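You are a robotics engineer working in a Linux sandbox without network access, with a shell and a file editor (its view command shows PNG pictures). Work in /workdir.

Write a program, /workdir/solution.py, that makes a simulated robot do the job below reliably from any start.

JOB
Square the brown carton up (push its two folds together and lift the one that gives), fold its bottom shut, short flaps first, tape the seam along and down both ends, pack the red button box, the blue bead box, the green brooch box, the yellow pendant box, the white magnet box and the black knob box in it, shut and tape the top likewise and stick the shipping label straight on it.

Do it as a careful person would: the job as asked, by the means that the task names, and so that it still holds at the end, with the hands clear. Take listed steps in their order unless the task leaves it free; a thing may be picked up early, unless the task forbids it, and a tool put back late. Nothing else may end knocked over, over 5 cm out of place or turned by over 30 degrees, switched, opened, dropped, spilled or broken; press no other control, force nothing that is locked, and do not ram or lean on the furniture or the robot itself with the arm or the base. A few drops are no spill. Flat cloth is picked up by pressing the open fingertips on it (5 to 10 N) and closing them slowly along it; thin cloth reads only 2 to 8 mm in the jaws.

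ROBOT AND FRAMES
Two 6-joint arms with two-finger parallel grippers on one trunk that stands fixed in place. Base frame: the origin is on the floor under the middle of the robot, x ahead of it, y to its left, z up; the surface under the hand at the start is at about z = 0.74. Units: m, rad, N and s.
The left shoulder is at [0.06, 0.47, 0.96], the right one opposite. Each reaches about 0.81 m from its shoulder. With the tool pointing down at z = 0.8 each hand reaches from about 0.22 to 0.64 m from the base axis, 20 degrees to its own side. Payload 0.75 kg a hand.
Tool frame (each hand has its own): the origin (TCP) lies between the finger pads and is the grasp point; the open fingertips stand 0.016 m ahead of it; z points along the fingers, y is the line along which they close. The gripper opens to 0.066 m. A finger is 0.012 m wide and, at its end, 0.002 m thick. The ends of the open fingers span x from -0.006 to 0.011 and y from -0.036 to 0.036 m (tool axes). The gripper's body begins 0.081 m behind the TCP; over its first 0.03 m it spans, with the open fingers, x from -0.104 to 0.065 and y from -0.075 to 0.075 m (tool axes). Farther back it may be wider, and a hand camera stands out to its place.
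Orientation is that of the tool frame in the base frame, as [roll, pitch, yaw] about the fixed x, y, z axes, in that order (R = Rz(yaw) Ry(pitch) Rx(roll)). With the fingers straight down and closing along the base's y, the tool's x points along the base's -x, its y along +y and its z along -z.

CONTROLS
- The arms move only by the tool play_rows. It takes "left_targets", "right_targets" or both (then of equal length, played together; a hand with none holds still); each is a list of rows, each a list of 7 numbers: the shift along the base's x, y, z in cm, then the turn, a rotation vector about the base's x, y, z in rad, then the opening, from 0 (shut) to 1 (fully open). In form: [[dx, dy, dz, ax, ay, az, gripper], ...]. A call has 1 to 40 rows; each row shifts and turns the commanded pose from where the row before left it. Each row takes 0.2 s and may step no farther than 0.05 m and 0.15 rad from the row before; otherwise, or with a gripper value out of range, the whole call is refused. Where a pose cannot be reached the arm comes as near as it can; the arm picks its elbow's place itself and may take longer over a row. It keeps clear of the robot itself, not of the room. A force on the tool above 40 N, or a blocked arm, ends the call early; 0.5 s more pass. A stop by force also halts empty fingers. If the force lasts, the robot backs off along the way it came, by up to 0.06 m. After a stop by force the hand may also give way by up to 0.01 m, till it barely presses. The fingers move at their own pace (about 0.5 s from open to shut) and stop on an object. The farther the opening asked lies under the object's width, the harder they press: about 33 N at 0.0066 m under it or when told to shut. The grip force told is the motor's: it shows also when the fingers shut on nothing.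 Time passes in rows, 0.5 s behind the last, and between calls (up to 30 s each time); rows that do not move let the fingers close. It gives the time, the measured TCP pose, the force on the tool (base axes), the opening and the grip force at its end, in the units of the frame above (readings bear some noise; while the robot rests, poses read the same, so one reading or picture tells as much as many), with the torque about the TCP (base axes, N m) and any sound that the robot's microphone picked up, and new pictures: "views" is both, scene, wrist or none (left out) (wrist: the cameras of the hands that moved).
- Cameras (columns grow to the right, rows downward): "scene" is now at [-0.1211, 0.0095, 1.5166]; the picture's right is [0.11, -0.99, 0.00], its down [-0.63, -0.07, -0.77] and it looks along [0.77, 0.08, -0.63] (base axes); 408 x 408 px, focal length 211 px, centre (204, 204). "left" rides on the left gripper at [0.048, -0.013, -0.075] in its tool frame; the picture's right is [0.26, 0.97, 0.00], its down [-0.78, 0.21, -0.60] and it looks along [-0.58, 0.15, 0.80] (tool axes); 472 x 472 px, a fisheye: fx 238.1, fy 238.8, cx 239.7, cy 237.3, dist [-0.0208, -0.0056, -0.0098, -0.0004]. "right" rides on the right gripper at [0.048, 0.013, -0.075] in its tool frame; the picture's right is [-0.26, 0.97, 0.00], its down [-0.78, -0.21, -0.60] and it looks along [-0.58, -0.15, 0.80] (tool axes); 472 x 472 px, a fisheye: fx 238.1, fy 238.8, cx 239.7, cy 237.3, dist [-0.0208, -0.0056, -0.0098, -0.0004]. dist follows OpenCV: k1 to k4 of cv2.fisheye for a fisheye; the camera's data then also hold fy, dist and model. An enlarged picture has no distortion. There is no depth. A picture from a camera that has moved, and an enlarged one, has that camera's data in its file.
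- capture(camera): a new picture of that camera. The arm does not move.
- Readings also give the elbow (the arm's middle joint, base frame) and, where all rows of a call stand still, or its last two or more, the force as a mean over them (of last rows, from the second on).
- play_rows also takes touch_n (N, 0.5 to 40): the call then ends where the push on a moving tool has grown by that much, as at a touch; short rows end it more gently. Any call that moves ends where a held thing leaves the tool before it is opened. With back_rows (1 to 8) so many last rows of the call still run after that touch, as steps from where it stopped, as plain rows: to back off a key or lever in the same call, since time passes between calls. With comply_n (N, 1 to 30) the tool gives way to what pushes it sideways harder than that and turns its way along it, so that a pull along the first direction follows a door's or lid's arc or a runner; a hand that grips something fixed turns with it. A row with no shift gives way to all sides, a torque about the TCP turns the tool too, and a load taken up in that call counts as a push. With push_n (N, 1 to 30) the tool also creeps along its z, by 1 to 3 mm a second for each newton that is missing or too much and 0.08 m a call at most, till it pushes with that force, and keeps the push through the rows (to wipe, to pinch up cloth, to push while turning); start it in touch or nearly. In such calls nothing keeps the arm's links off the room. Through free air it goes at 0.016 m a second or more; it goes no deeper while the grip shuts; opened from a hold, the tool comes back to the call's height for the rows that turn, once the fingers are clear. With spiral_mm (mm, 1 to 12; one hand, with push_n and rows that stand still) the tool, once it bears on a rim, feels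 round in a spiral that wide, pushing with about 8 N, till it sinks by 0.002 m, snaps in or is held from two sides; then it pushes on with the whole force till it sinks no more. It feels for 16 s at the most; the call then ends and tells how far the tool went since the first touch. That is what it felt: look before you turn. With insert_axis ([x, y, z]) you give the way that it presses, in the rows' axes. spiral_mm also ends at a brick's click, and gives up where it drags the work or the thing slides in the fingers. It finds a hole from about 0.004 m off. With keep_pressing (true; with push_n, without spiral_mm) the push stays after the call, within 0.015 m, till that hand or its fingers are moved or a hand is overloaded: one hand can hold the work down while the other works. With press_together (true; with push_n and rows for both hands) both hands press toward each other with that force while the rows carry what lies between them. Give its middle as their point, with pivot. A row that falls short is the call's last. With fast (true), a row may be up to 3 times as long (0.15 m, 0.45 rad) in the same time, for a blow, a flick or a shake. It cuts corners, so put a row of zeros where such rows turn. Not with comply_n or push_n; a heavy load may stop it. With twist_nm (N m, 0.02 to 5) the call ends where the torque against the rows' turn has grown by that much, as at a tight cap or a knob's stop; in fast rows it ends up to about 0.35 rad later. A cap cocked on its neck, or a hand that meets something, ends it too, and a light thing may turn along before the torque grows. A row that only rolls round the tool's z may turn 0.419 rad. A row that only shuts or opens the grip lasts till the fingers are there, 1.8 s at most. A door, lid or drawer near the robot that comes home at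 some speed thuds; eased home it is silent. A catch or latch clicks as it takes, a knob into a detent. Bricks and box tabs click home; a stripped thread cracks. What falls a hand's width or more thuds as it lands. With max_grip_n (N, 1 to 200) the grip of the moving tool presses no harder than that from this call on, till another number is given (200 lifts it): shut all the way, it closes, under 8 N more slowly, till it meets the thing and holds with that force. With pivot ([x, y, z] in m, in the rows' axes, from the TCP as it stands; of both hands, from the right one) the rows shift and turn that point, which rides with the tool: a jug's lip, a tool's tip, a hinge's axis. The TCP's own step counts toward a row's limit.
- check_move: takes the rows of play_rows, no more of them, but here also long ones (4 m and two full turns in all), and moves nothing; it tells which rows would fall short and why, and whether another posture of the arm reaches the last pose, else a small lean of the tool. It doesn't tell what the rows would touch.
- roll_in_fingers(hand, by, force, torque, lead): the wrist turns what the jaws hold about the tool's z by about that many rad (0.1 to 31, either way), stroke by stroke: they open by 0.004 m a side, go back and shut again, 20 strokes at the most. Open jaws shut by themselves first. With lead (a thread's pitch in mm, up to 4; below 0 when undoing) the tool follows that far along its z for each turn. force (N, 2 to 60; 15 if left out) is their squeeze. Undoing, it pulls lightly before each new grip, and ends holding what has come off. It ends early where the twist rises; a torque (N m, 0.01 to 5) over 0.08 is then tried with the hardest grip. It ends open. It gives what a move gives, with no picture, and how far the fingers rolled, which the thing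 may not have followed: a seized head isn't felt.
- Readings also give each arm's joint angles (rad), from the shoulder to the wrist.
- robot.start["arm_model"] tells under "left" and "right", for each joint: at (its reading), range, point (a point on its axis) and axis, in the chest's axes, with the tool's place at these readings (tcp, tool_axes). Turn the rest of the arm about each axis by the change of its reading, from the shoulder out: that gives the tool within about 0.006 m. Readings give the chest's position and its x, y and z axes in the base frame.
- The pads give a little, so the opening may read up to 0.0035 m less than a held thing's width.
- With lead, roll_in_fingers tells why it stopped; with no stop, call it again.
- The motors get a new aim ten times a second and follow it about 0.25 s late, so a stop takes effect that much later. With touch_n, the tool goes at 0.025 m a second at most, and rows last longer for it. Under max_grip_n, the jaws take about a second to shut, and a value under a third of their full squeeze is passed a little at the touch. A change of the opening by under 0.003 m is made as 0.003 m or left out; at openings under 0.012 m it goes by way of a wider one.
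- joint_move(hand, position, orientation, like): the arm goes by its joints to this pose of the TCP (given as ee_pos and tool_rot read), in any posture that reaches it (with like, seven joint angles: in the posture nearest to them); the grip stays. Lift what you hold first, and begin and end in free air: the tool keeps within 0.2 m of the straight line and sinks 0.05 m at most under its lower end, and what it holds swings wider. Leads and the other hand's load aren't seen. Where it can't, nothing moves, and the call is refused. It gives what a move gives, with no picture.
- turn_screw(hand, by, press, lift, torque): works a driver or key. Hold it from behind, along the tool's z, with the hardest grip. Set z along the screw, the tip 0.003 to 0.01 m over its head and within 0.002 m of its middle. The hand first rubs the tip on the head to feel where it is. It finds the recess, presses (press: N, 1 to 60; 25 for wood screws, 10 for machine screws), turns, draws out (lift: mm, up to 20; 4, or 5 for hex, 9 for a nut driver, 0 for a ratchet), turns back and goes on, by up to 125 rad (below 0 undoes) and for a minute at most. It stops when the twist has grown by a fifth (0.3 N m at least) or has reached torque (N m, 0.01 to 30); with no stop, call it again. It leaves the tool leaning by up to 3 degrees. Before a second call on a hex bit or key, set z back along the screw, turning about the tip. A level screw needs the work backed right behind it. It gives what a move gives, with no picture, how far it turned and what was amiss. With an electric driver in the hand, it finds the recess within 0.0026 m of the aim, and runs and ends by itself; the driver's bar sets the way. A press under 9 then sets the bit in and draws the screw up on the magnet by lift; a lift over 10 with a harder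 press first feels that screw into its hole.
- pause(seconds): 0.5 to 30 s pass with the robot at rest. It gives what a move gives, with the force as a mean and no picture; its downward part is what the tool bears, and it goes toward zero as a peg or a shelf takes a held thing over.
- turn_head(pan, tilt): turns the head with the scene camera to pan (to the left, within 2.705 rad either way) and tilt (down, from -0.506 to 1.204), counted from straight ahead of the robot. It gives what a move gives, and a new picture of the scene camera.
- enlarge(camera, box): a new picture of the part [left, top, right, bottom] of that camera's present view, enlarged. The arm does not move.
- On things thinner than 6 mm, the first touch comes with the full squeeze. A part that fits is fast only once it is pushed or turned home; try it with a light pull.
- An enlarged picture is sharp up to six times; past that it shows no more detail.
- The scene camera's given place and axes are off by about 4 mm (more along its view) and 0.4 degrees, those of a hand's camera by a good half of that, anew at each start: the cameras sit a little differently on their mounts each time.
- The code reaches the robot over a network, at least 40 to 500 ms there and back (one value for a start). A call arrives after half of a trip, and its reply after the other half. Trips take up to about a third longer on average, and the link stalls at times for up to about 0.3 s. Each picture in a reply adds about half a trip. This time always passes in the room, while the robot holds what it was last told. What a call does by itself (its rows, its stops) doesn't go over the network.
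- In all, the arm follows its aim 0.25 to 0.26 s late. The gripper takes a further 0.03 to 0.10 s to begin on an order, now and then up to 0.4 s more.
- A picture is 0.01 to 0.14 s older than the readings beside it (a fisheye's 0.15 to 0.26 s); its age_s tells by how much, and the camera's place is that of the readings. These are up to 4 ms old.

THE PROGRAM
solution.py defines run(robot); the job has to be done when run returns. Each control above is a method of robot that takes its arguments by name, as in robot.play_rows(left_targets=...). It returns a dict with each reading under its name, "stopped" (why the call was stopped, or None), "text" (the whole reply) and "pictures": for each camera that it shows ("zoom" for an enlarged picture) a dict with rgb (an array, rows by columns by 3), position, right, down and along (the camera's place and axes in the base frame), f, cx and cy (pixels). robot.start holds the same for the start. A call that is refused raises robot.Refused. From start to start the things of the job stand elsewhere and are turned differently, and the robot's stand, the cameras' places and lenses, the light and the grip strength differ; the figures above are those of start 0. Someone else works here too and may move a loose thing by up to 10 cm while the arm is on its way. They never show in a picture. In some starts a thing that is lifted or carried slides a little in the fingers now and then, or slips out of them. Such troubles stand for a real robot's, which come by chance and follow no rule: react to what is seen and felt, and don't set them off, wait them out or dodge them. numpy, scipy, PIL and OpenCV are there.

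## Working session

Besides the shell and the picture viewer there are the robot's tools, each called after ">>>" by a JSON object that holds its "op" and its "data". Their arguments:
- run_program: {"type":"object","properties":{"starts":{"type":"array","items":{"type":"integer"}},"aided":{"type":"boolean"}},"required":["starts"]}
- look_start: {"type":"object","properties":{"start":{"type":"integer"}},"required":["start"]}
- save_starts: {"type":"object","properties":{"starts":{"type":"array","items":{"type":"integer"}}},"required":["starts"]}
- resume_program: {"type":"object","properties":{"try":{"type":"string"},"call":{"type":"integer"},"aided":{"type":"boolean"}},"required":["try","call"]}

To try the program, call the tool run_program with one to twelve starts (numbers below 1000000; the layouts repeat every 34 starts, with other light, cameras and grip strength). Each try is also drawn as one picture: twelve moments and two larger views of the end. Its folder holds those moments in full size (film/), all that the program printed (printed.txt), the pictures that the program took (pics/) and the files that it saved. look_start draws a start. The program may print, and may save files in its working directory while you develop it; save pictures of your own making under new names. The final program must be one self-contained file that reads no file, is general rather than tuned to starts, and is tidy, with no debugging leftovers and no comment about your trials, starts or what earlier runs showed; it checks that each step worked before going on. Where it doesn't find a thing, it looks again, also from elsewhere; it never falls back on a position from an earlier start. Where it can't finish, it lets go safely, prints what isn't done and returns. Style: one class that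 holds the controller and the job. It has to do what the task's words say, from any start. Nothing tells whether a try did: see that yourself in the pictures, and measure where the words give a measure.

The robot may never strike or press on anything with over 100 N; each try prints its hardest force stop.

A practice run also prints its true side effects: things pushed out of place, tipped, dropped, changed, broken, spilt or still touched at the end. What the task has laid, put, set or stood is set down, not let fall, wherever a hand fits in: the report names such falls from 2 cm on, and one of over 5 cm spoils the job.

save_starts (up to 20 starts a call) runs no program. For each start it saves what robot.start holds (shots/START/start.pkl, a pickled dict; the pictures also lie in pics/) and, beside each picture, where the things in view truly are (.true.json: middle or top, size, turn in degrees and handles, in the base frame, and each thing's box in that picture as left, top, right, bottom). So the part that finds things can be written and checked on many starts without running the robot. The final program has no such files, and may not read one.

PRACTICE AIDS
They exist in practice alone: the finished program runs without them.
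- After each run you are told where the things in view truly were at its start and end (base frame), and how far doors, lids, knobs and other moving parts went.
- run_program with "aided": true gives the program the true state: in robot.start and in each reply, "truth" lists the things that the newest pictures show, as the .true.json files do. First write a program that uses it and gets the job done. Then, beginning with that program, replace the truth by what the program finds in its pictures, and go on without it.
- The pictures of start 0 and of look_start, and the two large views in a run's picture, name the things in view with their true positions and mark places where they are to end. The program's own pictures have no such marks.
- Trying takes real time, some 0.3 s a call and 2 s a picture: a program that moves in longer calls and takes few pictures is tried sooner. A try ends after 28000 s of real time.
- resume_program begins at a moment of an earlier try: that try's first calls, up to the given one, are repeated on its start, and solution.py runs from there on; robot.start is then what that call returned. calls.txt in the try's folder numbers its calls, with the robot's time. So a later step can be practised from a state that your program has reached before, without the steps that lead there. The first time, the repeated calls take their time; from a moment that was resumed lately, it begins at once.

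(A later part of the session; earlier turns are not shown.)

```bash
cd /workdir && cat src/d_ctl.py
```

```text
# ---------------------------------------------------------------- the controller and the job

class CartonPacker:
    """Moves the arms, keeps track of the things and does the job; a step that fails raises RuntimeError."""

    def __init__(self, robot):
        self.robot, self.reading = robot, robot.start
        self.errors = np.zeros(len(ERROR_SPREAD))
        self.drawn = {hand: SimpleNamespace(side=side, shoulder=vec(0.06, 0.47 * side, 0.96))
                      for hand, side in SIDE.items()}
        self.arms = {hand: changed(arm, offset=np.zeros(6), opening=1.0, laden=False, load=[])
                     for hand, arm in self.drawn.items()}
        for hand in SIDE:
            self.take_over(hand)
        self.heard = ''
        self.head = self.spot = self.packing_spot = self.carton = self.gun = self.held_gun = self.label = None
        self.boxes = {}

    # ------------------------------------------------------------ moving

    def read_joints(self, hand):
        """Joint angles as read; the pose tells them more finely than their own readings do."""
        coarse = np.array(self.reading[hand + '_joint angles'])[[0, 1, 3, 4, 5, 6]]
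        axes = Rotation.from_euler('xyz', self.reading[hand + '_tool_rot']).as_matrix()
        fine = inverse(self.drawn[hand], np.array(self.reading[hand + '_ee_pos']), axes, coarse)
        return coarse if fine is None else fine

    def joints(self, hand):
        return self.read_joints(hand) + self.arms[hand].offset

    def pose(self, hand):
        return forward(self.arms[hand], self.joints(hand))

    def width(self, hand):
        return self.reading[hand + '_grip_width']

    def take_over(self, hand):
        """Go on from where the hand is, as the robot does at the start and after a stop."""
        arm = self.arms[hand]
        arm.q, arm.drift = self.joints(hand), np.zeros(6)
        arm.position, arm.axes = forward(arm, arm.q)
        arm.command = command_for(arm, arm.q, arm.drift)

    def play(self, paths, touching=(), **options):
        """Run a list of (joint angles, opening) for each hand. What a hand in free air is left
        short of its goal is added to its next move; a touching hand keeps pressing instead."""
        paths = self.eased(paths)
        for first in range(0, max(map(len, paths.values())), 40):
            rows = {hand + '_targets': [self.next_row(self.arms[hand], *step) for step in path[first:first + 40]]
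                    for hand, path in paths.items()}
            self.reading = self.robot.play_rows(**rows, **options)
            self.heard += ' '.join(line for line in self.reading['text'].split('\n') if 'heard' in line)
            if self.reading['stopped']:
                for hand in paths:
                    self.take_over(hand)
                raise RuntimeError(self.reading['stopped'])
        for hand in paths:
            arm = self.arms[hand]
            arm.position, arm.axes = forward(arm, arm.q)
            if hand not in touching:
                arm.q = self.joints(hand)
                arm.command = command_for(arm, arm.q, arm.drift)

    def eased(self, paths):
        """The paths with more rows wherever a joint would jump, as it does near a straight wrist."""
        joints = {hand: np.array([self.arms[hand].q] + [q for q, _ in path]) for hand, path in paths.items()}
        parts = 1 + (np.abs(np.diff(np.hstack(list(joints.values())), axis=0)).max(1) / 0.25).astype(int)
        return {hand: [(q, path[i][1]) for i, count in enumerate(parts)
                       for q in np.linspace(*joints[hand][i:i + 2], count + 1)[1:]] for hand, path in paths.items()}

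    @staticmethod
    def next_row(arm, q, opening):
        arm.drift = np.clip(arm.drift + (q - arm.q) / 0.002, -1, 1)
        arm.q, arm.opening = q, float(np.clip(opening, 0, 1))
        position, axes = command_for(arm, q, arm.drift)
        shift, turn = position - arm.command[0], turn_of(axes @ arm.command[1].T)
        shift, turn = shift / max(1, norm(shift) / 0.0495), turn / max(1, norm(turn) / 0.148)
        arm.command = arm.command[0] + shift, turned(turn) @ arm.command[1]
        return [*map(float, 100 * shift), *map(float, turn), arm.opening]

    def move(self, left=None, right=None, step=0.025, turn=0.09, hold=0, touching=(), **options):
        """Move the hands in step along straight lines, each to one waypoint or through a list of them."""
        routes = listed(left, right)
        last = {hand: (arm.position, arm.axes, arm.opening) for hand, arm in self.arms.items()}
        paths = {hand: [(self.arms[hand].q, None)] for hand in routes}
        for i in range(max(map(len, routes.values()))):
            goals = {hand: [old if new is None else new for new, old in zip(route[min(i, len(route) - 1)], last[hand])]
                     for hand, route in routes.items()}
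            legs = {hand: (goal[0] - last[hand][0], turn_of(goal[1] @ last[hand][1].T), goal[2] - last[hand][2])
                    for hand, goal in goals.items()}
            count = max(int(max(norm(shift) / step, norm(swing) / turn)) + 1 for shift, swing, _ in legs.values())
            for (hand, (shift, swing, widening)), t in product(legs.items(), np.arange(1, count + 1) / count):
                position, axes, opening = last[hand]
                q = inverse(self.arms[hand], position + t * shift, turned(t * swing) @ axes, paths[hand][-1][0])
                if not in_range(q):
                    raise RuntimeError(f'the {hand} hand cannot reach {goals[hand][0].round(2)}')
                paths[hand].append((q, opening + t * widening))
            last = goals
        self.play({hand: path[1:] + hold * path[-1:] for hand, path in paths.items()}, touching, **options)

    def push(self, left=None, right=None, step=0.012, **options):
        self.move(left, right, step=step, touching=tuple(SIDE), **options)

    def move_both(self, pairs, **options):
        self.move(*map(list, zip(*pairs)), **options)

    def push_both(self, pairs, **options):
        self.push(*map(list, zip(*pairs)), **options)

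    def arrive(self, left=None, right=None, **options):
        """Move through free air, then take up what the hands are left short."""
        self.move(left, right, **options)
        short = {hand: (None, None, None) for hand, goal in ((LEFT, left), (RIGHT, right))
                 if goal is not None and norm(self.pose(hand)[0] - self.arms[hand].position) > 0.002}
        if short:
            self.move(**short, hold=1)

    def grip(self, hand, opening, force=200):
        self.push(**{hand: (None, None, opening)}, hold=2 if opening else 4, max_grip_n=force)

    def withdraw(self, hand, opening, distance=0.07):
        """Let go and draw back along the fingers."""
        arm = self.arms[hand]
        self.grip(hand, opening)
        self.move(**{hand: (arm.position - distance * arm.axes[:, 2], None, None)})

    def obstacles(self):
        blocks = ROOM + [part for box in self.boxes.values() for part in box_blocks(box)]
        if self.carton:
            blocks += carton_blocks(self.carton)
        if self.label:
            blocks += feeder_blocks(self.label)
        if self.gun and not self.held_gun:
            blocks += gun_blocks(self.gun.centre, rot_z(self.gun.phi))
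        return blocks

    def room_at(self, postures, obstacles):
        """How far the arms named are from the things and from the other arm at these joint angles."""
        bodies = {hand: arm_blocks(arm, postures.get(hand, arm.q), arm.opening, arm.load)
                  for hand, arm in self.arms.items()}
        return min(clearance(skin(bodies[hand]), obstacles + bodies[RIGHT if hand == LEFT else LEFT])
                   for hand in postures)

    def joint_line(self, stops):
        """Postures, one for each row, on straight lines between postures."""
        for a, b in zip(stops, stops[1:]):
            poses = [[forward(self.arms[hand], q) for q in np.linspace(a[hand], b[hand], 9)] for hand in a]
            count = 1 + int(8 * max(max(norm(m[0] - n[0]) / 0.04, norm(turn_of(m[1] @ n[1].T)) / 0.135)
                                    for line in poses for m, n in zip(line, line[1:])))
            for t in np.arange(1, count + 1) / count:
                yield {hand: a[hand] + t * (b[hand] - a[hand]) for hand in a}

    def clear_route(self, first, goals):
        """The most direct of a few routes from postures to waypoints that keeps clear of everything."""
        def postures(poses, lift=0.0, aside=0.0):
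            return {hand: inverse(self.arms[hand], pose[0] + vec(0, aside * SIDE[hand], lift), pose[1])
                    for hand, pose in poses.items()}

        starts = {hand: forward(self.arms[hand], q) for hand, q in first.items()}
        final, obstacles = postures(goals), self.obstacles()
        if not all(map(in_range, final.values())):
            raise RuntimeError('a hand cannot reach its place')
        wanted = 0.9 * min(0.025, self.room_at(first, obstacles), self.room_at(final, obstacles))
        detours, routes = [[]], []
        for way in ((0.05,), (0.1,), (0.05, 0.08), (0.16,), (0.12, 0.1)):
            out, back = postures(starts, *way), postures(goals, *way)
            detours += [[back], [out], [out, back]]
        for detour in detours:
            if all(in_range(q) for stop in detour for q in stop.values()):
                route = list(self.joint_line([first, *detour, final]))
                rooms = np.minimum([self.room_at(stop, obstacles) for stop in route], 0.025)
                if rooms.min() >= max(wanted, 0.012):
                    return route
                routes.append((((0.025 - rooms) ** 2).sum(), route))
        return min(routes, key=lambda entry: entry[0])[1]

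    def travel(self, left=None, right=None):
        """Move the hands by their joints and round obstacles, each to a waypoint or through a list of them."""
        routes = listed(left, right)
        stop, paths = {hand: self.arms[hand].q for hand in routes}, {hand: [] for hand in routes}
        for waypoints in zip(*routes.values()):
            for stop in self.clear_route(stop, dict(zip(routes, waypoints))):
                for hand, (_, _, opening) in zip(routes, waypoints):
                    paths[hand].append((stop[hand], self.arms[hand].opening if opening is None else opening))
        self.play(paths)

    def ease_at(self, hand, position, axes):
        """1 for a pose well away from the joints' ends, full stretch and a straight wrist; down to 0."""
        q = inverse(self.arms[hand], position, axes)
        if not in_range(q):
            return 0
        return min(1, q[4] / 0.35, (q[2] - 0.5) / 0.3, *(q - JOINT_LOW) / 0.15, *(JOINT_HIGH - q) / 0.15)

    def step_aside(self, *hands):
        """Take hands to the sides of the carton, out of the way of the view on it."""
        self.travel(**{hand: (vec(0.38, 0.02 + 0.27 * SIDE[hand], 1.02), aim(-60 * SIDE[hand], 20), None)
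                       for hand in hands})

    def park(self, *hands):
        """Take hands off the table, out of the way of the view on all of it."""
        self.travel(**{hand: (vec(0.22, 0.56 * SIDE[hand], 1.03), aim(20 * SIDE[hand], 0), None) for hand in hands})

    # ------------------------------------------------------------ looking

    def scene_view(self, point, radius):
        """An enlarged picture of what lies within a radius of a point."""
        size = len(self.head.rgb)
        half = int(min(radius / norm(point - self.head.position) * self.head.focal[0], size / 2))
        column, row = np.clip(project(self.head, point)[0], half, size - half).astype(int).tolist()
        reply = self.robot.enlarge(camera='scene', box=[column - half, row - half, column + half, row + half])
        return true_scene_view(as_view(reply['pictures']['zoom']), self.errors)

    def hand_view(self, hand):
        view = as_view(self.robot.capture(camera=hand)['pictures'][hand])
        return true_hand_view(changed(view, hand=hand, arm=self.drawn[hand], q=self.read_joints(hand)), self.errors)

    def calibrate(self):
        self.park(LEFT, RIGHT)
        self.head = as_view(self.robot.turn_head(pan=0, tilt=0.85)['pictures']['scene'])
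        hand_views = []
        for rise in (0.0, 0.015):
            tiles = [self.scene_view(vec(0.46, y, TABLE), 0.2) for y in (0.42, 0.14, -0.14, -0.42)]
            for x, left_y, right_y, z, heading, lean, roll in SURVEY_POSES:
                self.travel((vec(x, left_y, z + rise), aim(heading, lean, roll), 1),
                            (vec(x, right_y, z + rise), aim(-heading, lean, -roll), 1))
                self.reading = self.robot.pause(seconds=0.5)
                hand_views += [self.hand_view(hand) for hand in SIDE]
            self.park(LEFT, RIGHT)
            errors, marks = find_errors(tiles, hand_views)
            if np.all((marks.reshape(-1, 2) >= 15).sum(0) >= 6):
                break
        else:
            raise RuntimeError('the cameras do not agree on the table')
        self.errors = errors
        for hand, arm in self.arms.items():
            own = errors[ARM_ERRORS[hand]]
            arm.offset, arm.shoulder, arm.q = own[:6], arm.shoulder + own[6:9], arm.q + own[:6]
            arm.position, arm.axes = forward(arm, arm.q)
            arm.command = command_for(arm, arm.q, arm.drift)
```

```bash
cd /workdir && sed -n 1,300p src/f_job.py
```

```text
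    # ------------------------------------------------------------ squaring the carton up

    def approach_carton(self, waypoints):
        """Travel to waypoints(), which go by the carton's place, again if it is moved meanwhile."""
        for _ in range(3):
            self.travel(*waypoints())
            before = self.carton
            self.find_carton()
            if norm(self.carton.centre - before.centre) < 0.012 and abs(self.carton.phi - before.phi) < 6:
                return
        raise RuntimeError('the carton does not stay put')

    def slide_flat(self, goal):
        """Drag the flat carton under the fingertips till it lies square to the robot at a goal."""
        def fingers(t, height):
            phi = self.carton.phi + t * (90 - self.carton.phi)
            middle = self.carton.centre + t * (goal - self.carton.centre) + (TABLE + height) * UP
            return [tip_corner(middle + 0.105 * s * level_axes(phi)[0], aim(phi + 90 + 90 * s, 15)) for s in (1, -1)]

        self.approach_carton(lambda: fingers(0, 0.08))
        self.arrive(*fingers(0, 0.04))
        self.push_both([fingers(t, 0.007) for t in np.linspace(0, 1.08, 5)], step=0.008)
        self.move(*fingers(1, 0.08))
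        self.find_carton(centre=goal, phi=90, slack=0.04)

    def on_folds(self, theta, squeeze, start, goal, lift=0.0, slid=0.0):
        """Waypoints that hold the two folds with the carton opened to an angle.

        The left hand stands on the table till the carton rocks on its lower edge, which keeps
        the push level; from then on the carton slides from a start to a goal."""
        t = np.clip((theta - 68) / 50, slid, 1)
        phi = start.phi + t * (90 - start.phi)
        u = level_axes(phi)[0]
        edge = ((1 - t) * (start.centre + WIDTH / 2 * cos(start.theta) * u) + t * goal - LENGTH / 2 * u
                + (TABLE + CARD + lift) * UP)
        rock = max(0, theta - 60) / 2
        left = edge + LENGTH * (cos(rock) * u + sin(rock) * UP) - 0.002 * UP
        right = edge + WIDTH * (sin(theta - rock) * UP - cos(theta - rock) * u)
        inward, left_share = unit(right - left), min(squeeze / 2, 0.008 + rock / 5000)
        return (tip_corner(left + left_share * inward, aim(phi + 180, min(45, 15 + 1.5 * rock))),
                tip_corner(right - (squeeze - left_share) * inward, aim(phi, 15 + min(theta, 90) / 3)))

    def crack_open(self, goal, aim_off):
        """Push the folds together and lift the right one; if the carton gives, open it all the way."""
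        def fingers(squeeze, lift=0.0):
            left, right = self.on_folds(self.carton.theta, squeeze, self.carton, goal, lift)
            return (left[0] + 0.004 * (squeeze < 0) * UP, *left[1:]), (right[0] + aim_off * UP, *right[1:])

        self.approach_carton(lambda: fingers(-0.024, 0.07))
        start = self.carton
        self.arrive(*fingers(-0.024, 0.016))
        for squeeze in (-0.021, -0.014, -0.008, -0.003):
            self.move(*fingers(squeeze), step=0.006, touching=(LEFT,))
        with suppress(RuntimeError):
            self.push(*fingers(0.014), step=0.004)
            self.push_both([self.on_folds(start.theta + more, squeeze, start, goal)
                            for more, squeeze in ((8, 0.026), (18, 0.03), (28, 0.026))], step=0.008)
        left, right = (position + axes @ vec(-0.006, 0, 0.016) for position, axes in map(self.pose, SIDE))
        theta = np.degrees(np.arcsin(np.clip((right[2] - TABLE - CARD) / WIDTH, 0, 1)))
        centre = left - (LENGTH + WIDTH * cos(theta)) / 2 * level_axes(start.phi)[0]
        self.find_carton(centre=centre * vec(1, 1, 0), theta=theta, theta_slack=90)
        if self.carton.theta > start.theta + 18:
            self.overbend(start, goal)
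        else:
            self.move_both([self.on_folds(theta, -0.03, start, goal, lift) for lift in (0.005, 0.07)], step=0.012)

    def overbend(self, start, goal):
        """Bend the creases well past square, so that the carton springs back to just short of square."""
        self.push_both([self.on_folds(theta, 0.022, start, goal) for theta in np.linspace(self.carton.theta + 10, 133, 10)])
        self.reading = self.robot.pause(seconds=6)
        self.push_both([self.on_folds(theta, 0.012, start, goal, slid=1) for theta in (120, 105, 90)])
        self.move_both([self.on_folds(90, squeeze, start, goal, lift, 1) for squeeze, lift in ((-0.08, 0.015), (-0.1, 0.08))])
        self.carton = changed(self.carton, centre=goal, phi=90, theta=80)

    def plan_spots(self):
        """Choose where to work between the two boards; returns a place for the flat carton, short of the tape roll."""
        left = min(box.centre[1] for box in self.boxes.values()) - 0.055
        right = (self.gun.centre + rot_z(self.gun.phi) @ vec(-0.075, 0.067, 0))[1]
        self.spot = vec(np.clip(self.gun.centre[0] - 0.09, 0.385, 0.41), np.clip(0.02, right + 0.143, left - 0.143), 0)
        self.packing_spot = vec(0.365, min(0.05, left - 0.125), 0)
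        return vec(max(0.345, self.gun.centre[0] - 0.085), (left + right) / 2, 0)

    def square_up(self):
        flat_place = self.plan_spots()
        goal = vec(0.455, np.clip(0.02, flat_place[1] - 0.04, flat_place[1] + 0.02), 0)
        aims = [0.0, 0.0015, -0.0015, 0.003, -0.003] * 2
        for _ in range(14):
            start = self.carton
            if start.theta > 62:
                return
            if start.theta < 10 and (norm((start.centre - flat_place) * (0.6, 1, 0)) > 0.009 or abs(start.phi - 90) > 4):
                self.slide_flat(flat_place)
            elif aims:
                self.crack_open(goal, aims.pop(0))
                self.step_aside(LEFT, RIGHT)
                self.find_carton(slack=0.04, theta_slack=90)
        raise RuntimeError('the carton does not open')

    def stand_up(self):
        """Stand the carton bottom up by its upper flap, which the right hand keeps hold of."""
        def flap_grip(back=0.0, lift=0.0):
            centre, axes, _ = carton_blocks(self.carton)[4 + FAR_FLAP]
            tool = rot_z(self.carton.phi - 90) @ rot_y(-90) @ aim(90, 30)
            return centre + axes @ vec(-0.04, 0.008, 0) - back * tool[:, 2] + lift * UP, tool, 0.6

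        self.approach_carton(lambda: (None, flap_grip(0.07, 0.03)))
        self.arrive(right=flap_grip(0.055))
        self.arrive(right=flap_grip())
        self.pinch_card(RIGHT)
        carton, (grip, tool, _) = self.carton, flap_grip()
        lever = grip - carton.centre - (TABLE + CARD + WIDTH / 2 * sin(carton.theta)) * UP

        def raised(t, lift):
            swing = rot_y(90 * t) @ rot_z(t * (90 - carton.phi))
            height = TABLE + WIDTH / 2 * cos(90 * t) + (FLAP + HEIGHT / 2) * sin(90 * t) + lift
            return carton.centre + t * (self.spot - carton.centre) + height * UP + swing @ lever, swing @ tool, 0

        self.move(right=[raised(t, 0.025 * min(1, 3 * t)) for t in np.arange(1, 7) / 6], step=0.015)
        self.push(right=raised(1, 0.002), step=0.008)
        self.push(right=(self.pose(RIGHT)[0] - 0.002 * UP, None, None))
        self.find_carton(stance=INVERTED, centre=self.spot, phi=90, slack=0.03, theta_slack=12)

    def splay_flaps(self):
        """With the far flap held, bend both long flaps a little outward, or their ends catch the short flaps."""
        arm, hinge = self.arms[RIGHT], self.on_flap(FAR_FLAP, 0, 0, 0)
        grip, tool = arm.position, arm.axes

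        def hands(angle, radius, off=0.0):
            swing = turned(np.radians(angle) * level_axes(self.carton.phi)[0])
            return (tip(self.on_flap(NEAR_FLAP, -angle, radius, -CARD - off), aim(self.carton.phi + 180, 30), 0),
                    (hinge + swing @ (grip - hinge), swing @ tool, 0))

        self.travel(left=hands(0, 0.12, 0.02)[0])
        self.arrive(left=hands(0, 0.058, 0.02)[0])
        self.push(left=hands(0, 0.058, 0.004)[0])
        self.push_both([hands(12, 0.058), hands(24, 0.058), hands(8, 0.058, 0.006)], step=0.008)
        self.move(left=[hands(0, 0.06, 0.01)[0], hands(0, 0.12, 0.01)[0]])
        self.find_carton(flaps=[-9, 0, -8, 0], theta_slack=10, flap_slack=12)

    # ------------------------------------------------------------ shutting an end

    def pinch_card(self, hand):
        self.grip(hand, 0)
        if not 0.001 < self.width(hand) < 0.012:
            raise RuntimeError(f'the {hand} hand missed the flap')

    def on_flap(self, flap, angle, radius, off, aside=0.0):
        """The point at a radius from a flap's hinge and `off` its outer face, were it folded in by an angle."""
        u, v = level_axes(self.carton.phi)
        out, along = ((-v, u), (u, v), (v, u), (-u, v))[flap]
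        hinge = (self.carton.centre + ((LENGTH if flap % 2 else WIDTH) - CARD) / 2 * out
                 + (RIM[self.carton.stance] - flap % 2 * CARD) * UP)
        return (hinge + aside * along + radius * (cos(angle) * UP - sin(angle) * out)
                + (CARD + off) * (cos(angle) * out + sin(angle) * UP))

    def crease_left_flap(self):
        """With the far flap held, bend the left flap far in; that also pushes the carton square.

        The push begins high up and close to the held wall, so that the flap gives before the walls do."""
        u, v = level_axes(self.carton.phi)
        skew = max(0, WIDTH * cos(self.carton.theta))
        far_wall = carton_blocks(self.carton)[FAR_FLAP][0] * vec(1, 1, 0)
        self.carton = changed(self.carton, centre=far_wall - (WIDTH + CARD) / 2 * v, theta=90)

        def fingers(angle, radius, off=0.0):
            aside = np.interp(angle, (25, 70), (0.024, 0.005))
            return tip(self.on_flap(LEFT_FLAP, angle, radius, off, aside), aim(self.carton.phi + 180, 45), 1)

        self.travel(left=fingers(0, 0.12, 0.035 + skew))
        self.arrive(left=fingers(0, 0.062, 0.025 + skew))
        self.push(left=[fingers(angle, np.interp(angle, (25, 75), (0.062, 0.038))) for angle in range(0, 109, 12)],
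                  hold=5)
        self.move(left=[fingers(angle, 0.045, 0.01) for angle in (75, 45)] + [fingers(10, 0.12, 0.03)])
        self.find_carton(flaps=[self.carton.flaps[NEAR_FLAP], 55, self.carton.flaps[FAR_FLAP], 0], theta_slack=10, flap_slack=25)
        if self.carton.flaps[LEFT_FLAP] < 42:
            raise RuntimeError('the left flap does not fold')

    def fold_flaps(self):
        """With the far flap held, fold the short flaps down and lay the far flap over them.

        The left hand grips the near flap so deep that its inner finger holds the left flap down,
        and leans it over both short flaps while the right hand goes from the right to the far flap.
        The right hand then holds the carton down, as it may cling to the left hand's finger."""
        self.crease_left_flap()
        phi, rest = self.carton.phi, min(0, self.carton.flaps[NEAR_FLAP])
        u, v = level_axes(phi)
        hinge = self.on_flap(NEAR_FLAP, 0, 0, -CARD)
        grip, tool, _ = tip(hinge + 0.066 * u + 0.002 * (UP - v), aim(phi + 180, 45), 0)
        edge = grip + FLAP * (cos(rest) * UP + sin(rest) * v)
        self.arrive(left=(edge + 0.035 * UP + 0.03 * u, tool, 0.6))
        self.push(left=[(edge - 0.018 * UP + 0.02 * u, None, 0.6), (grip + 0.05 * UP + 0.015 * u, None, 0.5),
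                        (grip + 0.025 * UP, None, 0.45), (grip, None, 0.45)])
        self.pinch_card(LEFT)
        self.withdraw(RIGHT, 0.6)

        def near(angle):
            swing = turned(np.radians(angle) * u)
            return hinge + swing @ (grip - hinge), swing @ tool, 0

        def right(angle, radius, off=0.0, aside=-0.025):
            return tip(self.on_flap(RIGHT_FLAP, angle, radius, off + 0.003, aside), aim(phi, 45), 0.4)

        def far(angle, radius, off=0.0):
            flare = FLAP * sin(max(0, -angle))
            return tip(self.on_flap(FAR_FLAP, max(0, angle), radius, off + flare + 0.004, -0.048), aim(phi, 45), 0)

        self.travel(right=right(0, 0.12, 0.04))
        self.arrive(right=right(0, 0.055, 0.025))
        self.push(right=[right(angle, 0.055 - min(angle, 75) / 4400) for angle in range(0, 106, 15)]
                  + [right(105, 0.038, 0, 0.015)])
        self.push(left=[near(angle) for angle in (10, 20, 30, 40, 50)])
        self.move(right=[right(60, 0.05, 0.02, 0.015), right(20, 0.09, 0.04, 0.015)], step=0.015)
        behind = far(rest, 0.055, 0.022)
        self.arrive(right=[(behind[0] + lift * UP - back * u, *behind[1:])
                           for lift, back in ((0.065, 0.09), (0.045, 0.03), (0, 0))])
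        self.push(right=[far(angle, 0.055 - max(angle, 0) / 9000) for angle in np.linspace(rest, 100, 10)])
        self.push(left=[near(angle) for angle in (40, 30, 20)])
        self.grip(LEFT, 0.4)
        self.move(left=(near(20)[0] + turned(np.radians(20) * u) @ (0.1 * UP + 0.04 * u), None, None))
        self.move(right=[far(angle, 0.05, 0.005) for angle in (75, 45, 25)] + [far(15, 0.1, 0.03)])
        self.carton = changed(self.carton, flaps=[20, 85, 40, 85])
        self.step_aside(LEFT, RIGHT)
        self.find_carton(flap_slack=50)
        if self.carton.flaps[FAR_FLAP] < 25:
            raise RuntimeError('the far flap does not stay over the short flaps')

    def shift_carton(self, spot, phi):
        """Slide the standing carton to a spot and turn it, held by two opposite corners."""
        def fingers(t, off, lift=0.0):
            carton = self.carton
            heading = carton.phi + t * (phi - carton.phi)
            u, v = level_axes(heading)
            middle = carton.centre + t * (spot - carton.centre) + (RIM[carton.stance] - 0.032 + lift) * UP
            corner = (LENGTH / 2 + lift) * u + WIDTH / 2 * v + (off - 0.033) * unit(u + v)
            return [tip(middle + s * corner, aim(heading + 45 + 90 * s, 25), 1) for s in (1, -1)]

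        for _ in range(3):
            if norm(self.carton.centre - spot) < 0.015 and abs(self.carton.phi - phi) < 5:
                return
            self.approach_carton(lambda: fingers(0, 0.04, 0.04))
            self.arrive(*fingers(0, 0.03))
            self.push_both([fingers(t, -0.004) for t in np.linspace(0, 1, 8)])
            self.move_both([fingers(1, 0.035), fingers(1, 0.04, 0.04)])
            self.carton = changed(self.carton, centre=spot, phi=phi)
            self.step_aside(LEFT, RIGHT)
            self.find_carton()
        raise RuntimeError('the carton does not go to its place')

    def crease_long_flaps(self):
        def fingers(angle, radius, off=0.0):
            phi = self.carton.phi
            return (tip(self.on_flap(FAR_FLAP, angle, radius, off, 0.005), aim(phi + 135, 47), 0),
                    tip(self.on_flap(NEAR_FLAP, angle, radius, off, -0.005), aim(phi - 55, 45), 0))

        self.approach_carton(lambda: fingers(10, 0.11, 0.04))
        self.arrive(*fingers(10, 0.055, 0.02))
        self.push_both([fingers(angle, 0.055 - angle / 6400) for angle in range(15, 91, 15)]
                       + [fingers(90, 0.041, -0.008)], hold=10)
        self.move_both([fingers(75, 0.045), fingers(55, 0.05), fingers(35, 0.06, 0.02), fingers(20, 0.09, 0.05)],
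                       step=0.015)
        self.carton = changed(self.carton, flaps=[47, 87, 47, 87])
        self.step_aside(LEFT, RIGHT)
        self.find_carton(flap_slack=35)
        if min(self.carton.flaps[NEAR_FLAP], self.carton.flaps[FAR_FLAP]) < 36:
            raise RuntimeError('the long flaps do not fold')

    # ------------------------------------------------------------ taping

    def holding_gun(self, origin, axes):
        """Waypoint that puts the held gun at a place."""
        tool = axes @ self.held_gun.axes.T
        return origin - tool @ self.held_gun.origin, tool, 0

    def fetch_gun(self):
        def handle(back):
            grip = self.gun.centre + rot_z(self.gun.phi) @ GUN_GRIP
            tool = max((aim(self.gun.phi, lean, 180) for lean in (GUN_LEAN[self.carton.stance], 20)),
                       key=lambda axes: min(0.4, self.ease_at(RIGHT, grip, axes)))
            return grip - back * tool[:, 2], tool, 0.7

        self.approach(RIGHT, lambda: handle(0.07), self.find_gun)
        self.arrive(right=handle(0.05))
        self.arrive(right=handle(0), step=0.012)
        self.grip(RIGHT, 0)
        if abs(self.width(RIGHT) - 0.022) > 0.004:
            raise RuntimeError('the hand missed the handle of the tape gun')
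        position, tool = self.pose(RIGHT)
        self.note_held_gun(SimpleNamespace(origin=(self.gun.centre - position) @ tool,
                                           axes=tool.T @ rot_z(self.gun.phi)))
        self.travel(right=[(position + 0.09 * UP, tool, 0), *self.gun_swing()])
        self.settle_gun()

    def settle_gun(self):
        """If the gun has sagged in the fingers, push it back with the left hand while it hangs nose down."""
        wanted = GUN_LEAN[self.carton.stance]
        grip, out = vec(0.4, -0.03, 1.19), level_axes(55)[0]

        def finger(off):
            return tip(grip + rot_z(55) @ vec(0.02 + off, 0.025, -0.108), aim(-100, 60), 0)
```

```bash
cd /workdir && sed -n 300,580p src/f_job.py
```

```text
        for further in (0.0, 0.006, 0.012, None):
            self.find_held_gun()
            if np.degrees(np.arcsin(self.held_gun.axes[2, 0])) < wanted + 6:
                return
            if further is not None:
                self.travel(right=(grip, aim(55, 90 - wanted), 0))
                self.travel(left=finger(0.08))
                self.push(left=finger(-further), step=0.008, hold=1)
                self.move(left=finger(0.08))
                self.travel(right=self.gun_swing()[1])
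        raise RuntimeError('the tape gun sits askew in the hand')

    def gun_swing(self):
        """Waypoints on which the gun turns between lying level and hanging nose down."""
        y = min(self.gun.centre[1], self.spot[1] - 0.25)
        return (vec(0.46, y, 1.0), aim(45, 45, -80), 0), (vec(0.48, y + 0.05, 1.12), aim(55, 65), 0)

    def note_held_gun(self, held):
        arm, self.held_gun = self.arms[RIGHT], held
        arm.laden, arm.load = bool(held), gun_blocks(held.origin, held.axes) if held else []

    def return_gun(self):
        def home(lift):
            return self.holding_gun(self.gun.centre + lift * UP, rot_z(self.gun.phi) @ rot_y(-3))

        self.travel(right=[*self.gun_swing()[::-1], home(0.09), home(0.02)])
        self.push(right=home(0.002))
        self.note_held_gun(None)
        self.withdraw(RIGHT, 0.7, 0.1)

    def roller_at(self, along, height, tilt, aside=0.0):
        """Waypoint that puts the gun's roller over the seam, with the nose down and tilted back."""
        u, v = level_axes(self.carton.phi)
        nose = -cos(tilt) * UP - sin(tilt) * u
        axes = np.c_[nose, np.cross(-v, nose), -v]
        return self.holding_gun(self.on_top(along, aside, height) - axes @ GUN_ROLLER, axes)

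    def roller_place(self):
        """Where the roller is: along the seam, beside it and over the carton's top."""
        position, tool = self.pose(RIGHT)
        roller = position + tool @ (self.held_gun.origin + self.held_gun.axes @ GUN_ROLLER)
        return (roller - self.on_top(0, 0, 0)) @ np.c_[(*level_axes(self.carton.phi), UP)]

    def on_top(self, along, aside, height):
        u, v = level_axes(self.carton.phi)
        return self.carton.centre + along * u + aside * v + (RIM[self.carton.stance] + 0.003 + height) * UP

    def hold_top(self, along, aside, heading, lean):
        tool = aim(self.carton.phi + heading, lean)
        self.travel(left=tip(self.on_top(along, aside, 0.08), tool, 1))
        self.arrive(left=tip(self.on_top(along, aside, 0.06), tool, 1))
        self.push(left=tip(self.on_top(along, aside, -0.011), tool, 1), step=0.008)

    def let_go_of_top(self):
        self.move(left=[(self.arms[LEFT].position + 0.05 * UP, None, None),
                        tip(self.on_top(0.02, 0.15, 0.09), aim(self.carton.phi + 120, 35), 1)])

    def lay_tape(self):
        """Roll one strip up the far end, along the seam and down the near end, and tear it off."""
        def roll(*places):
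            self.heard = ''
            self.push(right=[self.roller_at(*place) for place in places], step=0.006, turn=0.06)
            return 'rip' in self.heard

        self.approach_carton(lambda: (None, self.roller_at(-0.15, 0.03, -8, -0.07)))
        self.find_held_gun()
        self.hold_top(0.07, 0, 180, 30)
        self.carton = changed(self.carton, flaps=[90] * 4)
        self.arrive(right=self.roller_at(-0.138, -0.045, -8))
        roll((-0.088, -0.045, -8))
        started = roll((-0.088, -0.004, -8), (-0.09, 0.022, -8))
        self.move(right=self.roller_at(-0.097, 0.018, -8))
        roll((-0.097, -0.018, -10, -0.005), (-0.01, -0.018, -12, -0.005))
        self.let_go_of_top()
        roll((0.05, -0.018, -12, -0.005), (0.096, -0.018, -5, -0.005))
        self.move(right=[self.roller_at(0.098, 0.018, -5)] + [self.roller_at(0.105, 0.018, t) for t in (15, 35, 55)])
        self.find_held_gun()
        self.find_carton()
        self.hold_top(-0.025, 0.01, 120, 35)
        self.arrive(right=[self.roller_at(0.128, 0.015, 55), self.roller_at(0.128, -0.016, 55)], step=0.008)
        roll((0.1, -0.02, 55), (0.088, -0.026, 55))
        roll((0.088, -0.05, 55))
        ended = self.roller_place()[2] < -0.028
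        self.move(right=[self.roller_at(*place) for place in ((0.125, -0.045, 55), (0.16, -0.02, 50), (0.17, 0.04, 30),
                                                              (0.05, 0.1, 0, -0.14))], step=0.015)
        self.let_go_of_top()
        self.travel(right=self.gun_swing()[1])
        self.find_carton(flap_slack=45)
        if not (started and ended and self.tape_is_on()):
            raise RuntimeError('the tape does not cover the seam and both ends')

    # ------------------------------------------------------------ turning the carton over

    def roll_over(self, spot, depth, height, overhang, hold_at):
        """Lift the carton by its end walls and tip it a quarter turn toward the robot, onto a spot.

        Depth and height include the open flaps, which put its middle `overhang` behind that of the walls.
        The hands turn only till the carton tips on by itself."""
        def fingers(angle, off, lift=0.0):
            t = min(1, angle / 70)
            facing = rot_z((self.carton.phi - 90) * (1 - t))
            start = self.carton.centre + overhang * level_axes(self.carton.phi)[1]
            behind = t * (depth * cos(max(angle, 70)) + height * (1 - sin(max(angle, 70)))) / 2
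            middle = (start + t * (spot - start)
                      + vec(behind, 0, TABLE + (depth * sin(angle) + height * cos(angle)) / 2 + lift))
            return [tip(middle + facing @ rot_y(-angle) @ vec(hold_at[0], s * (0.11 + off), hold_at[1]),
                        facing @ rot_y(45 - min(angle, 55)) @ aim(-90 * s, 35, -90 * s), 0) for s in (1, -1)]

        self.approach_carton(lambda: fingers(0, 0.05, 0.04))
        self.arrive(*fingers(0, 0.02))
        self.push(*fingers(0, -0.008), step=0.008, hold=1)
        self.push_both([fingers(angle, -0.008, 0.015) for angle in (0, 15, 30, 45, 60)])
        self.push_both([fingers(70, -0.008, 0.003), fingers(80, -0.008), fingers(90, -0.008, -0.003)], step=0.008)
        self.move_both([fingers(90, 0.025), fingers(90, 0.06, 0.06)])

    def lay_on_side(self):
        self.shift_carton(self.spot, 90)
        self.roll_over(self.spot, WIDTH, HEIGHT + FLAP + CARD, 0, (0.03, 0.026))
        self.find_carton(stance=LYING, centre=self.spot - vec(FLAP / 2, 0, 0), phi=90, slack=0.04)

    def set_upright(self):
        self.roll_over(self.packing_spot, HEIGHT + FLAP + CARD, WIDTH, FLAP / 2, (-0.004, 0.045))
        self.find_carton(stance=UPRIGHT, centre=self.packing_spot, phi=90, flaps=[0] * 4, slack=0.04)

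    # ------------------------------------------------------------ packing

    def spread_flaps(self):
        """Bend the long flaps outward to make room for the hand."""
        def fingers(angle, radius, off=0.0):
            return [tip(self.on_flap(flap, -angle, radius, -2 * CARD - off), aim(self.carton.phi + heading, 30), 0)
                    for flap, heading in ((FAR_FLAP, 180), (NEAR_FLAP, 0))]

        self.shift_carton(self.packing_spot, 90)
        self.approach_carton(lambda: fingers(0, 0.12, 0.018))
        self.arrive(*fingers(0, 0.055, 0.018))
        self.push_both([fingers(angle, 0.055 - angle / 9000) for angle in np.linspace(0, 85, 7)])
        self.move_both([fingers(60, 0.05), fingers(34, 0.05, 0.005), fingers(20, 0.05, 0.02), fingers(0, 0.12, 0.018)])
        self.carton = changed(self.carton, flaps=[-33, 0, -33, 0])
        self.step_aside(LEFT, RIGHT)
        self.find_carton(flap_slack=35)
        if max(self.carton.flaps[NEAR_FLAP], self.carton.flaps[FAR_FLAP]) > -20:
            raise RuntimeError('the long flaps do not stay spread')

    def pick_box(self, name, heading):
        """Grip a box with the fingers leaning as near a heading as its neighbours allow, and lift it."""
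        def over(lift):
            box = self.boxes[name]
            others = [part for part in self.obstacles() if part[0] is not box.centre]
            grips = [(box.centre + 0.011 * UP, aim(heading + wrap(box.phi - heading, 90) + quarter, 20))
                     for quarter in (0, -90, 90)]
            position, tool = max(grips, key=lambda grip: min(
                self.ease_at(LEFT, *grip), clearance(skin(placed(hand_blocks(1), *grip)), others) / 0.006))
            return position + lift * UP, tool, 1

        self.approach(LEFT, lambda: over(0.07), lambda hand=None: self.find_box(name, hand))
        self.arrive(left=over(0.035))
        self.move(left=over(0), step=0.012)
        self.grip(LEFT, 0, force=15)
        self.check_box_held(name)
        position, tool = self.pose(LEFT)
        self.arms[LEFT].load = placed(box_blocks(self.boxes.pop(name)), -position @ tool, tool.T)
        self.move(left=(position + 0.12 * UP, None, None))
        self.check_box_held(name)

    def check_box_held(self, name):
        if abs(self.width(LEFT) - 0.051) > 0.005:
            raise RuntimeError(f'the {name} is not in the hand')

    def pack_box(self, name):
        """Set a box on the carton's floor; in the end places it leans so that the hand clears the short flap."""
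        index = BOXES.index(name)
        column, row = (1, -1, 0)[index % 3], 1 if index < 3 else -1

        def slot(rise, high=False):
            u, v = level_axes(self.carton.phi)
            leaning = turned(np.radians((11 if high else 22) * column) * v)
            heading = self.carton.phi - 180 + 90 * row
            place = (self.carton.centre + 0.056 * column * u + (0.036 - 0.003 * (rise > 0)) * row * v
                     + (TABLE + 0.038 + 0.0077 * abs(column)) * UP)
            return place + rise * (UP - 0.16 * column * u), leaning @ aim(heading, 5 if high and row < 0 else 20), None

        self.pick_box(name, 45 * row - 45)
        self.approach_carton(lambda: (slot(0.175, high=True), None))
        self.arrive(left=slot(0.08))
        self.push(left=slot(0))
        self.check_box_held(name)
        short = self.pose(LEFT)[0][2] - slot(0)[0][2]
        self.grip(LEFT, 0.88)
        self.arms[LEFT].load = []
        self.move(left=[slot(0.06), slot(0.175, high=True)], step=0.02)
        if short > 0.02:
            raise RuntimeError(f"the {name} did not reach the carton's floor")

    def straighten_flaps(self):
        """Bring both long flaps upright; the right hand keeps hold of the far one."""
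        def fingers(spread, height, opening):
            u, v = level_axes(self.carton.phi)
            return [(self.carton.centre + s * (0.015 + height / 2) * u + (RIM[self.carton.stance] + height) * UP
                     - s * (WIDTH / 2 - 0.052 * spread * sin(self.carton.flaps[flap])) * v,
                     aim(self.carton.phi + 90 + 90 * s, 30), opening) for s, flap in ((1, NEAR_FLAP), (-1, FAR_FLAP))]

        self.approach_carton(lambda: fingers(1, 0.13, 0.85))
        self.arrive(*fingers(1, 0.1, 0.85))
        self.push_both([fingers(1, 0.053, 0.85), fingers(0.55, 0.051, 0.4), fingers(0, 0.05, 0)], step=0.01)
        self.pinch_card(RIGHT)
        self.grip(LEFT, 0.7)
        self.move(left=fingers(0.2, 0.13, 0.7)[0])
        self.find_carton(flaps=[-13, 0, 0, 0], flap_slack=15)

    # ------------------------------------------------------------ labelling

    def stick_label(self):
        """Pinch the label by a free corner, lay it lengthwise on the top, far end first, and dab it on."""
        def corner(centre, phi, back=0.0, opening=0.0):
            tool = aim(phi + 70, 78, 90)
            return centre + rot_z(phi) @ vec(-0.052, -0.03, 0) - back * tool[:, 2], tool, opening

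        def over_carton(along, height):
            return corner(self.on_top(along, -0.026, height), self.carton.phi - 180)

        def dab(along, aside, height):
            return tip(self.on_top(along, aside - 0.026, height), aim(self.carton.phi + 120, 30), 0)

        self.shift_carton(vec(0.415, *self.spot[1:]), TAPING_HEADING)
        self.approach(RIGHT, lambda: corner(self.label.centre + 0.01 * UP, self.label.phi, 0.07, 0.3), self.find_label)
        centre, phi = self.label.centre, self.label.phi
        self.arrive(right=corner(centre, phi, 0.04, 0.3))
        self.arrive(right=corner(centre, phi, 0, 0.3), step=0.01)
        self.grip(RIGHT, 0)
        self.move(right=[corner(centre + rot_z(phi) @ pull, phi) for pull in (vec(-0.04, 0, 0.012), vec(-0.07, 0, 0.07))],
                  step=0.01)
        self.move(right=corner(centre + vec(-0.04, 0, 0.17), phi))
        self.approach_carton(lambda: (None, over_carton(-0.01, 0.13)))
        self.arrive(right=over_carton(-0.01, 0.07))
        self.move(right=[over_carton(-0.008, 0.04), over_carton(0, 0.008)], step=0.006)
        self.travel(left=dab(-0.02, 0, 0.05))
        self.push(left=dab(-0.02, 0, -0.008), step=0.008)
        self.withdraw(RIGHT, 0.2, 0.04)
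        self.move(right=(self.arms[RIGHT].position + 0.08 * UP, None, None))
        self.step_aside(RIGHT)
        self.move(left=dab(-0.02, 0, 0.02))
        for along, aside in ((0.015, 0), (0.042, 0.022), (0.042, -0.022), (-0.042, -0.022), (-0.042, 0.022)):
            self.push(left=[dab(along, aside, height) for height in (0.02, -0.008, -0.008, 0.02)], step=0.01)
        self.step_aside(LEFT)
        self.check_label()

    # ------------------------------------------------------------ the job

    def attempt(self, action, *arguments, tries=3):
        for tries_left in reversed(range(tries)):
            try:
                return action(*arguments)
            except RuntimeError:
                if not tries_left:
                    raise
                self.recover()

    def shut_end(self):
        self.shift_carton(self.spot, TAPING_HEADING)
        self.crease_long_flaps()

    def steps(self):
        """Each part of the job with its actions."""
        taping = [self.fetch_gun, self.lay_tape, self.return_gun]
        return [('find the things', [self.calibrate, self.survey]),
                ('square the carton up', [self.square_up]),
                ('fold the bottom shut', [self.stand_up, self.splay_flaps, self.fold_flaps, self.shut_end]),
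                ('tape the bottom', taping),
                ('turn the carton over', [self.lay_on_side, self.set_upright, self.spread_flaps]),
                *[(f'pack the {name}', [lambda name=name: self.pack_box(name)]) for name in BOXES],
                ('fold the top shut', [self.straighten_flaps, self.fold_flaps, self.shut_end]),
                ('tape the top', taping),
                ('stick the label on', [self.stick_label])]
```

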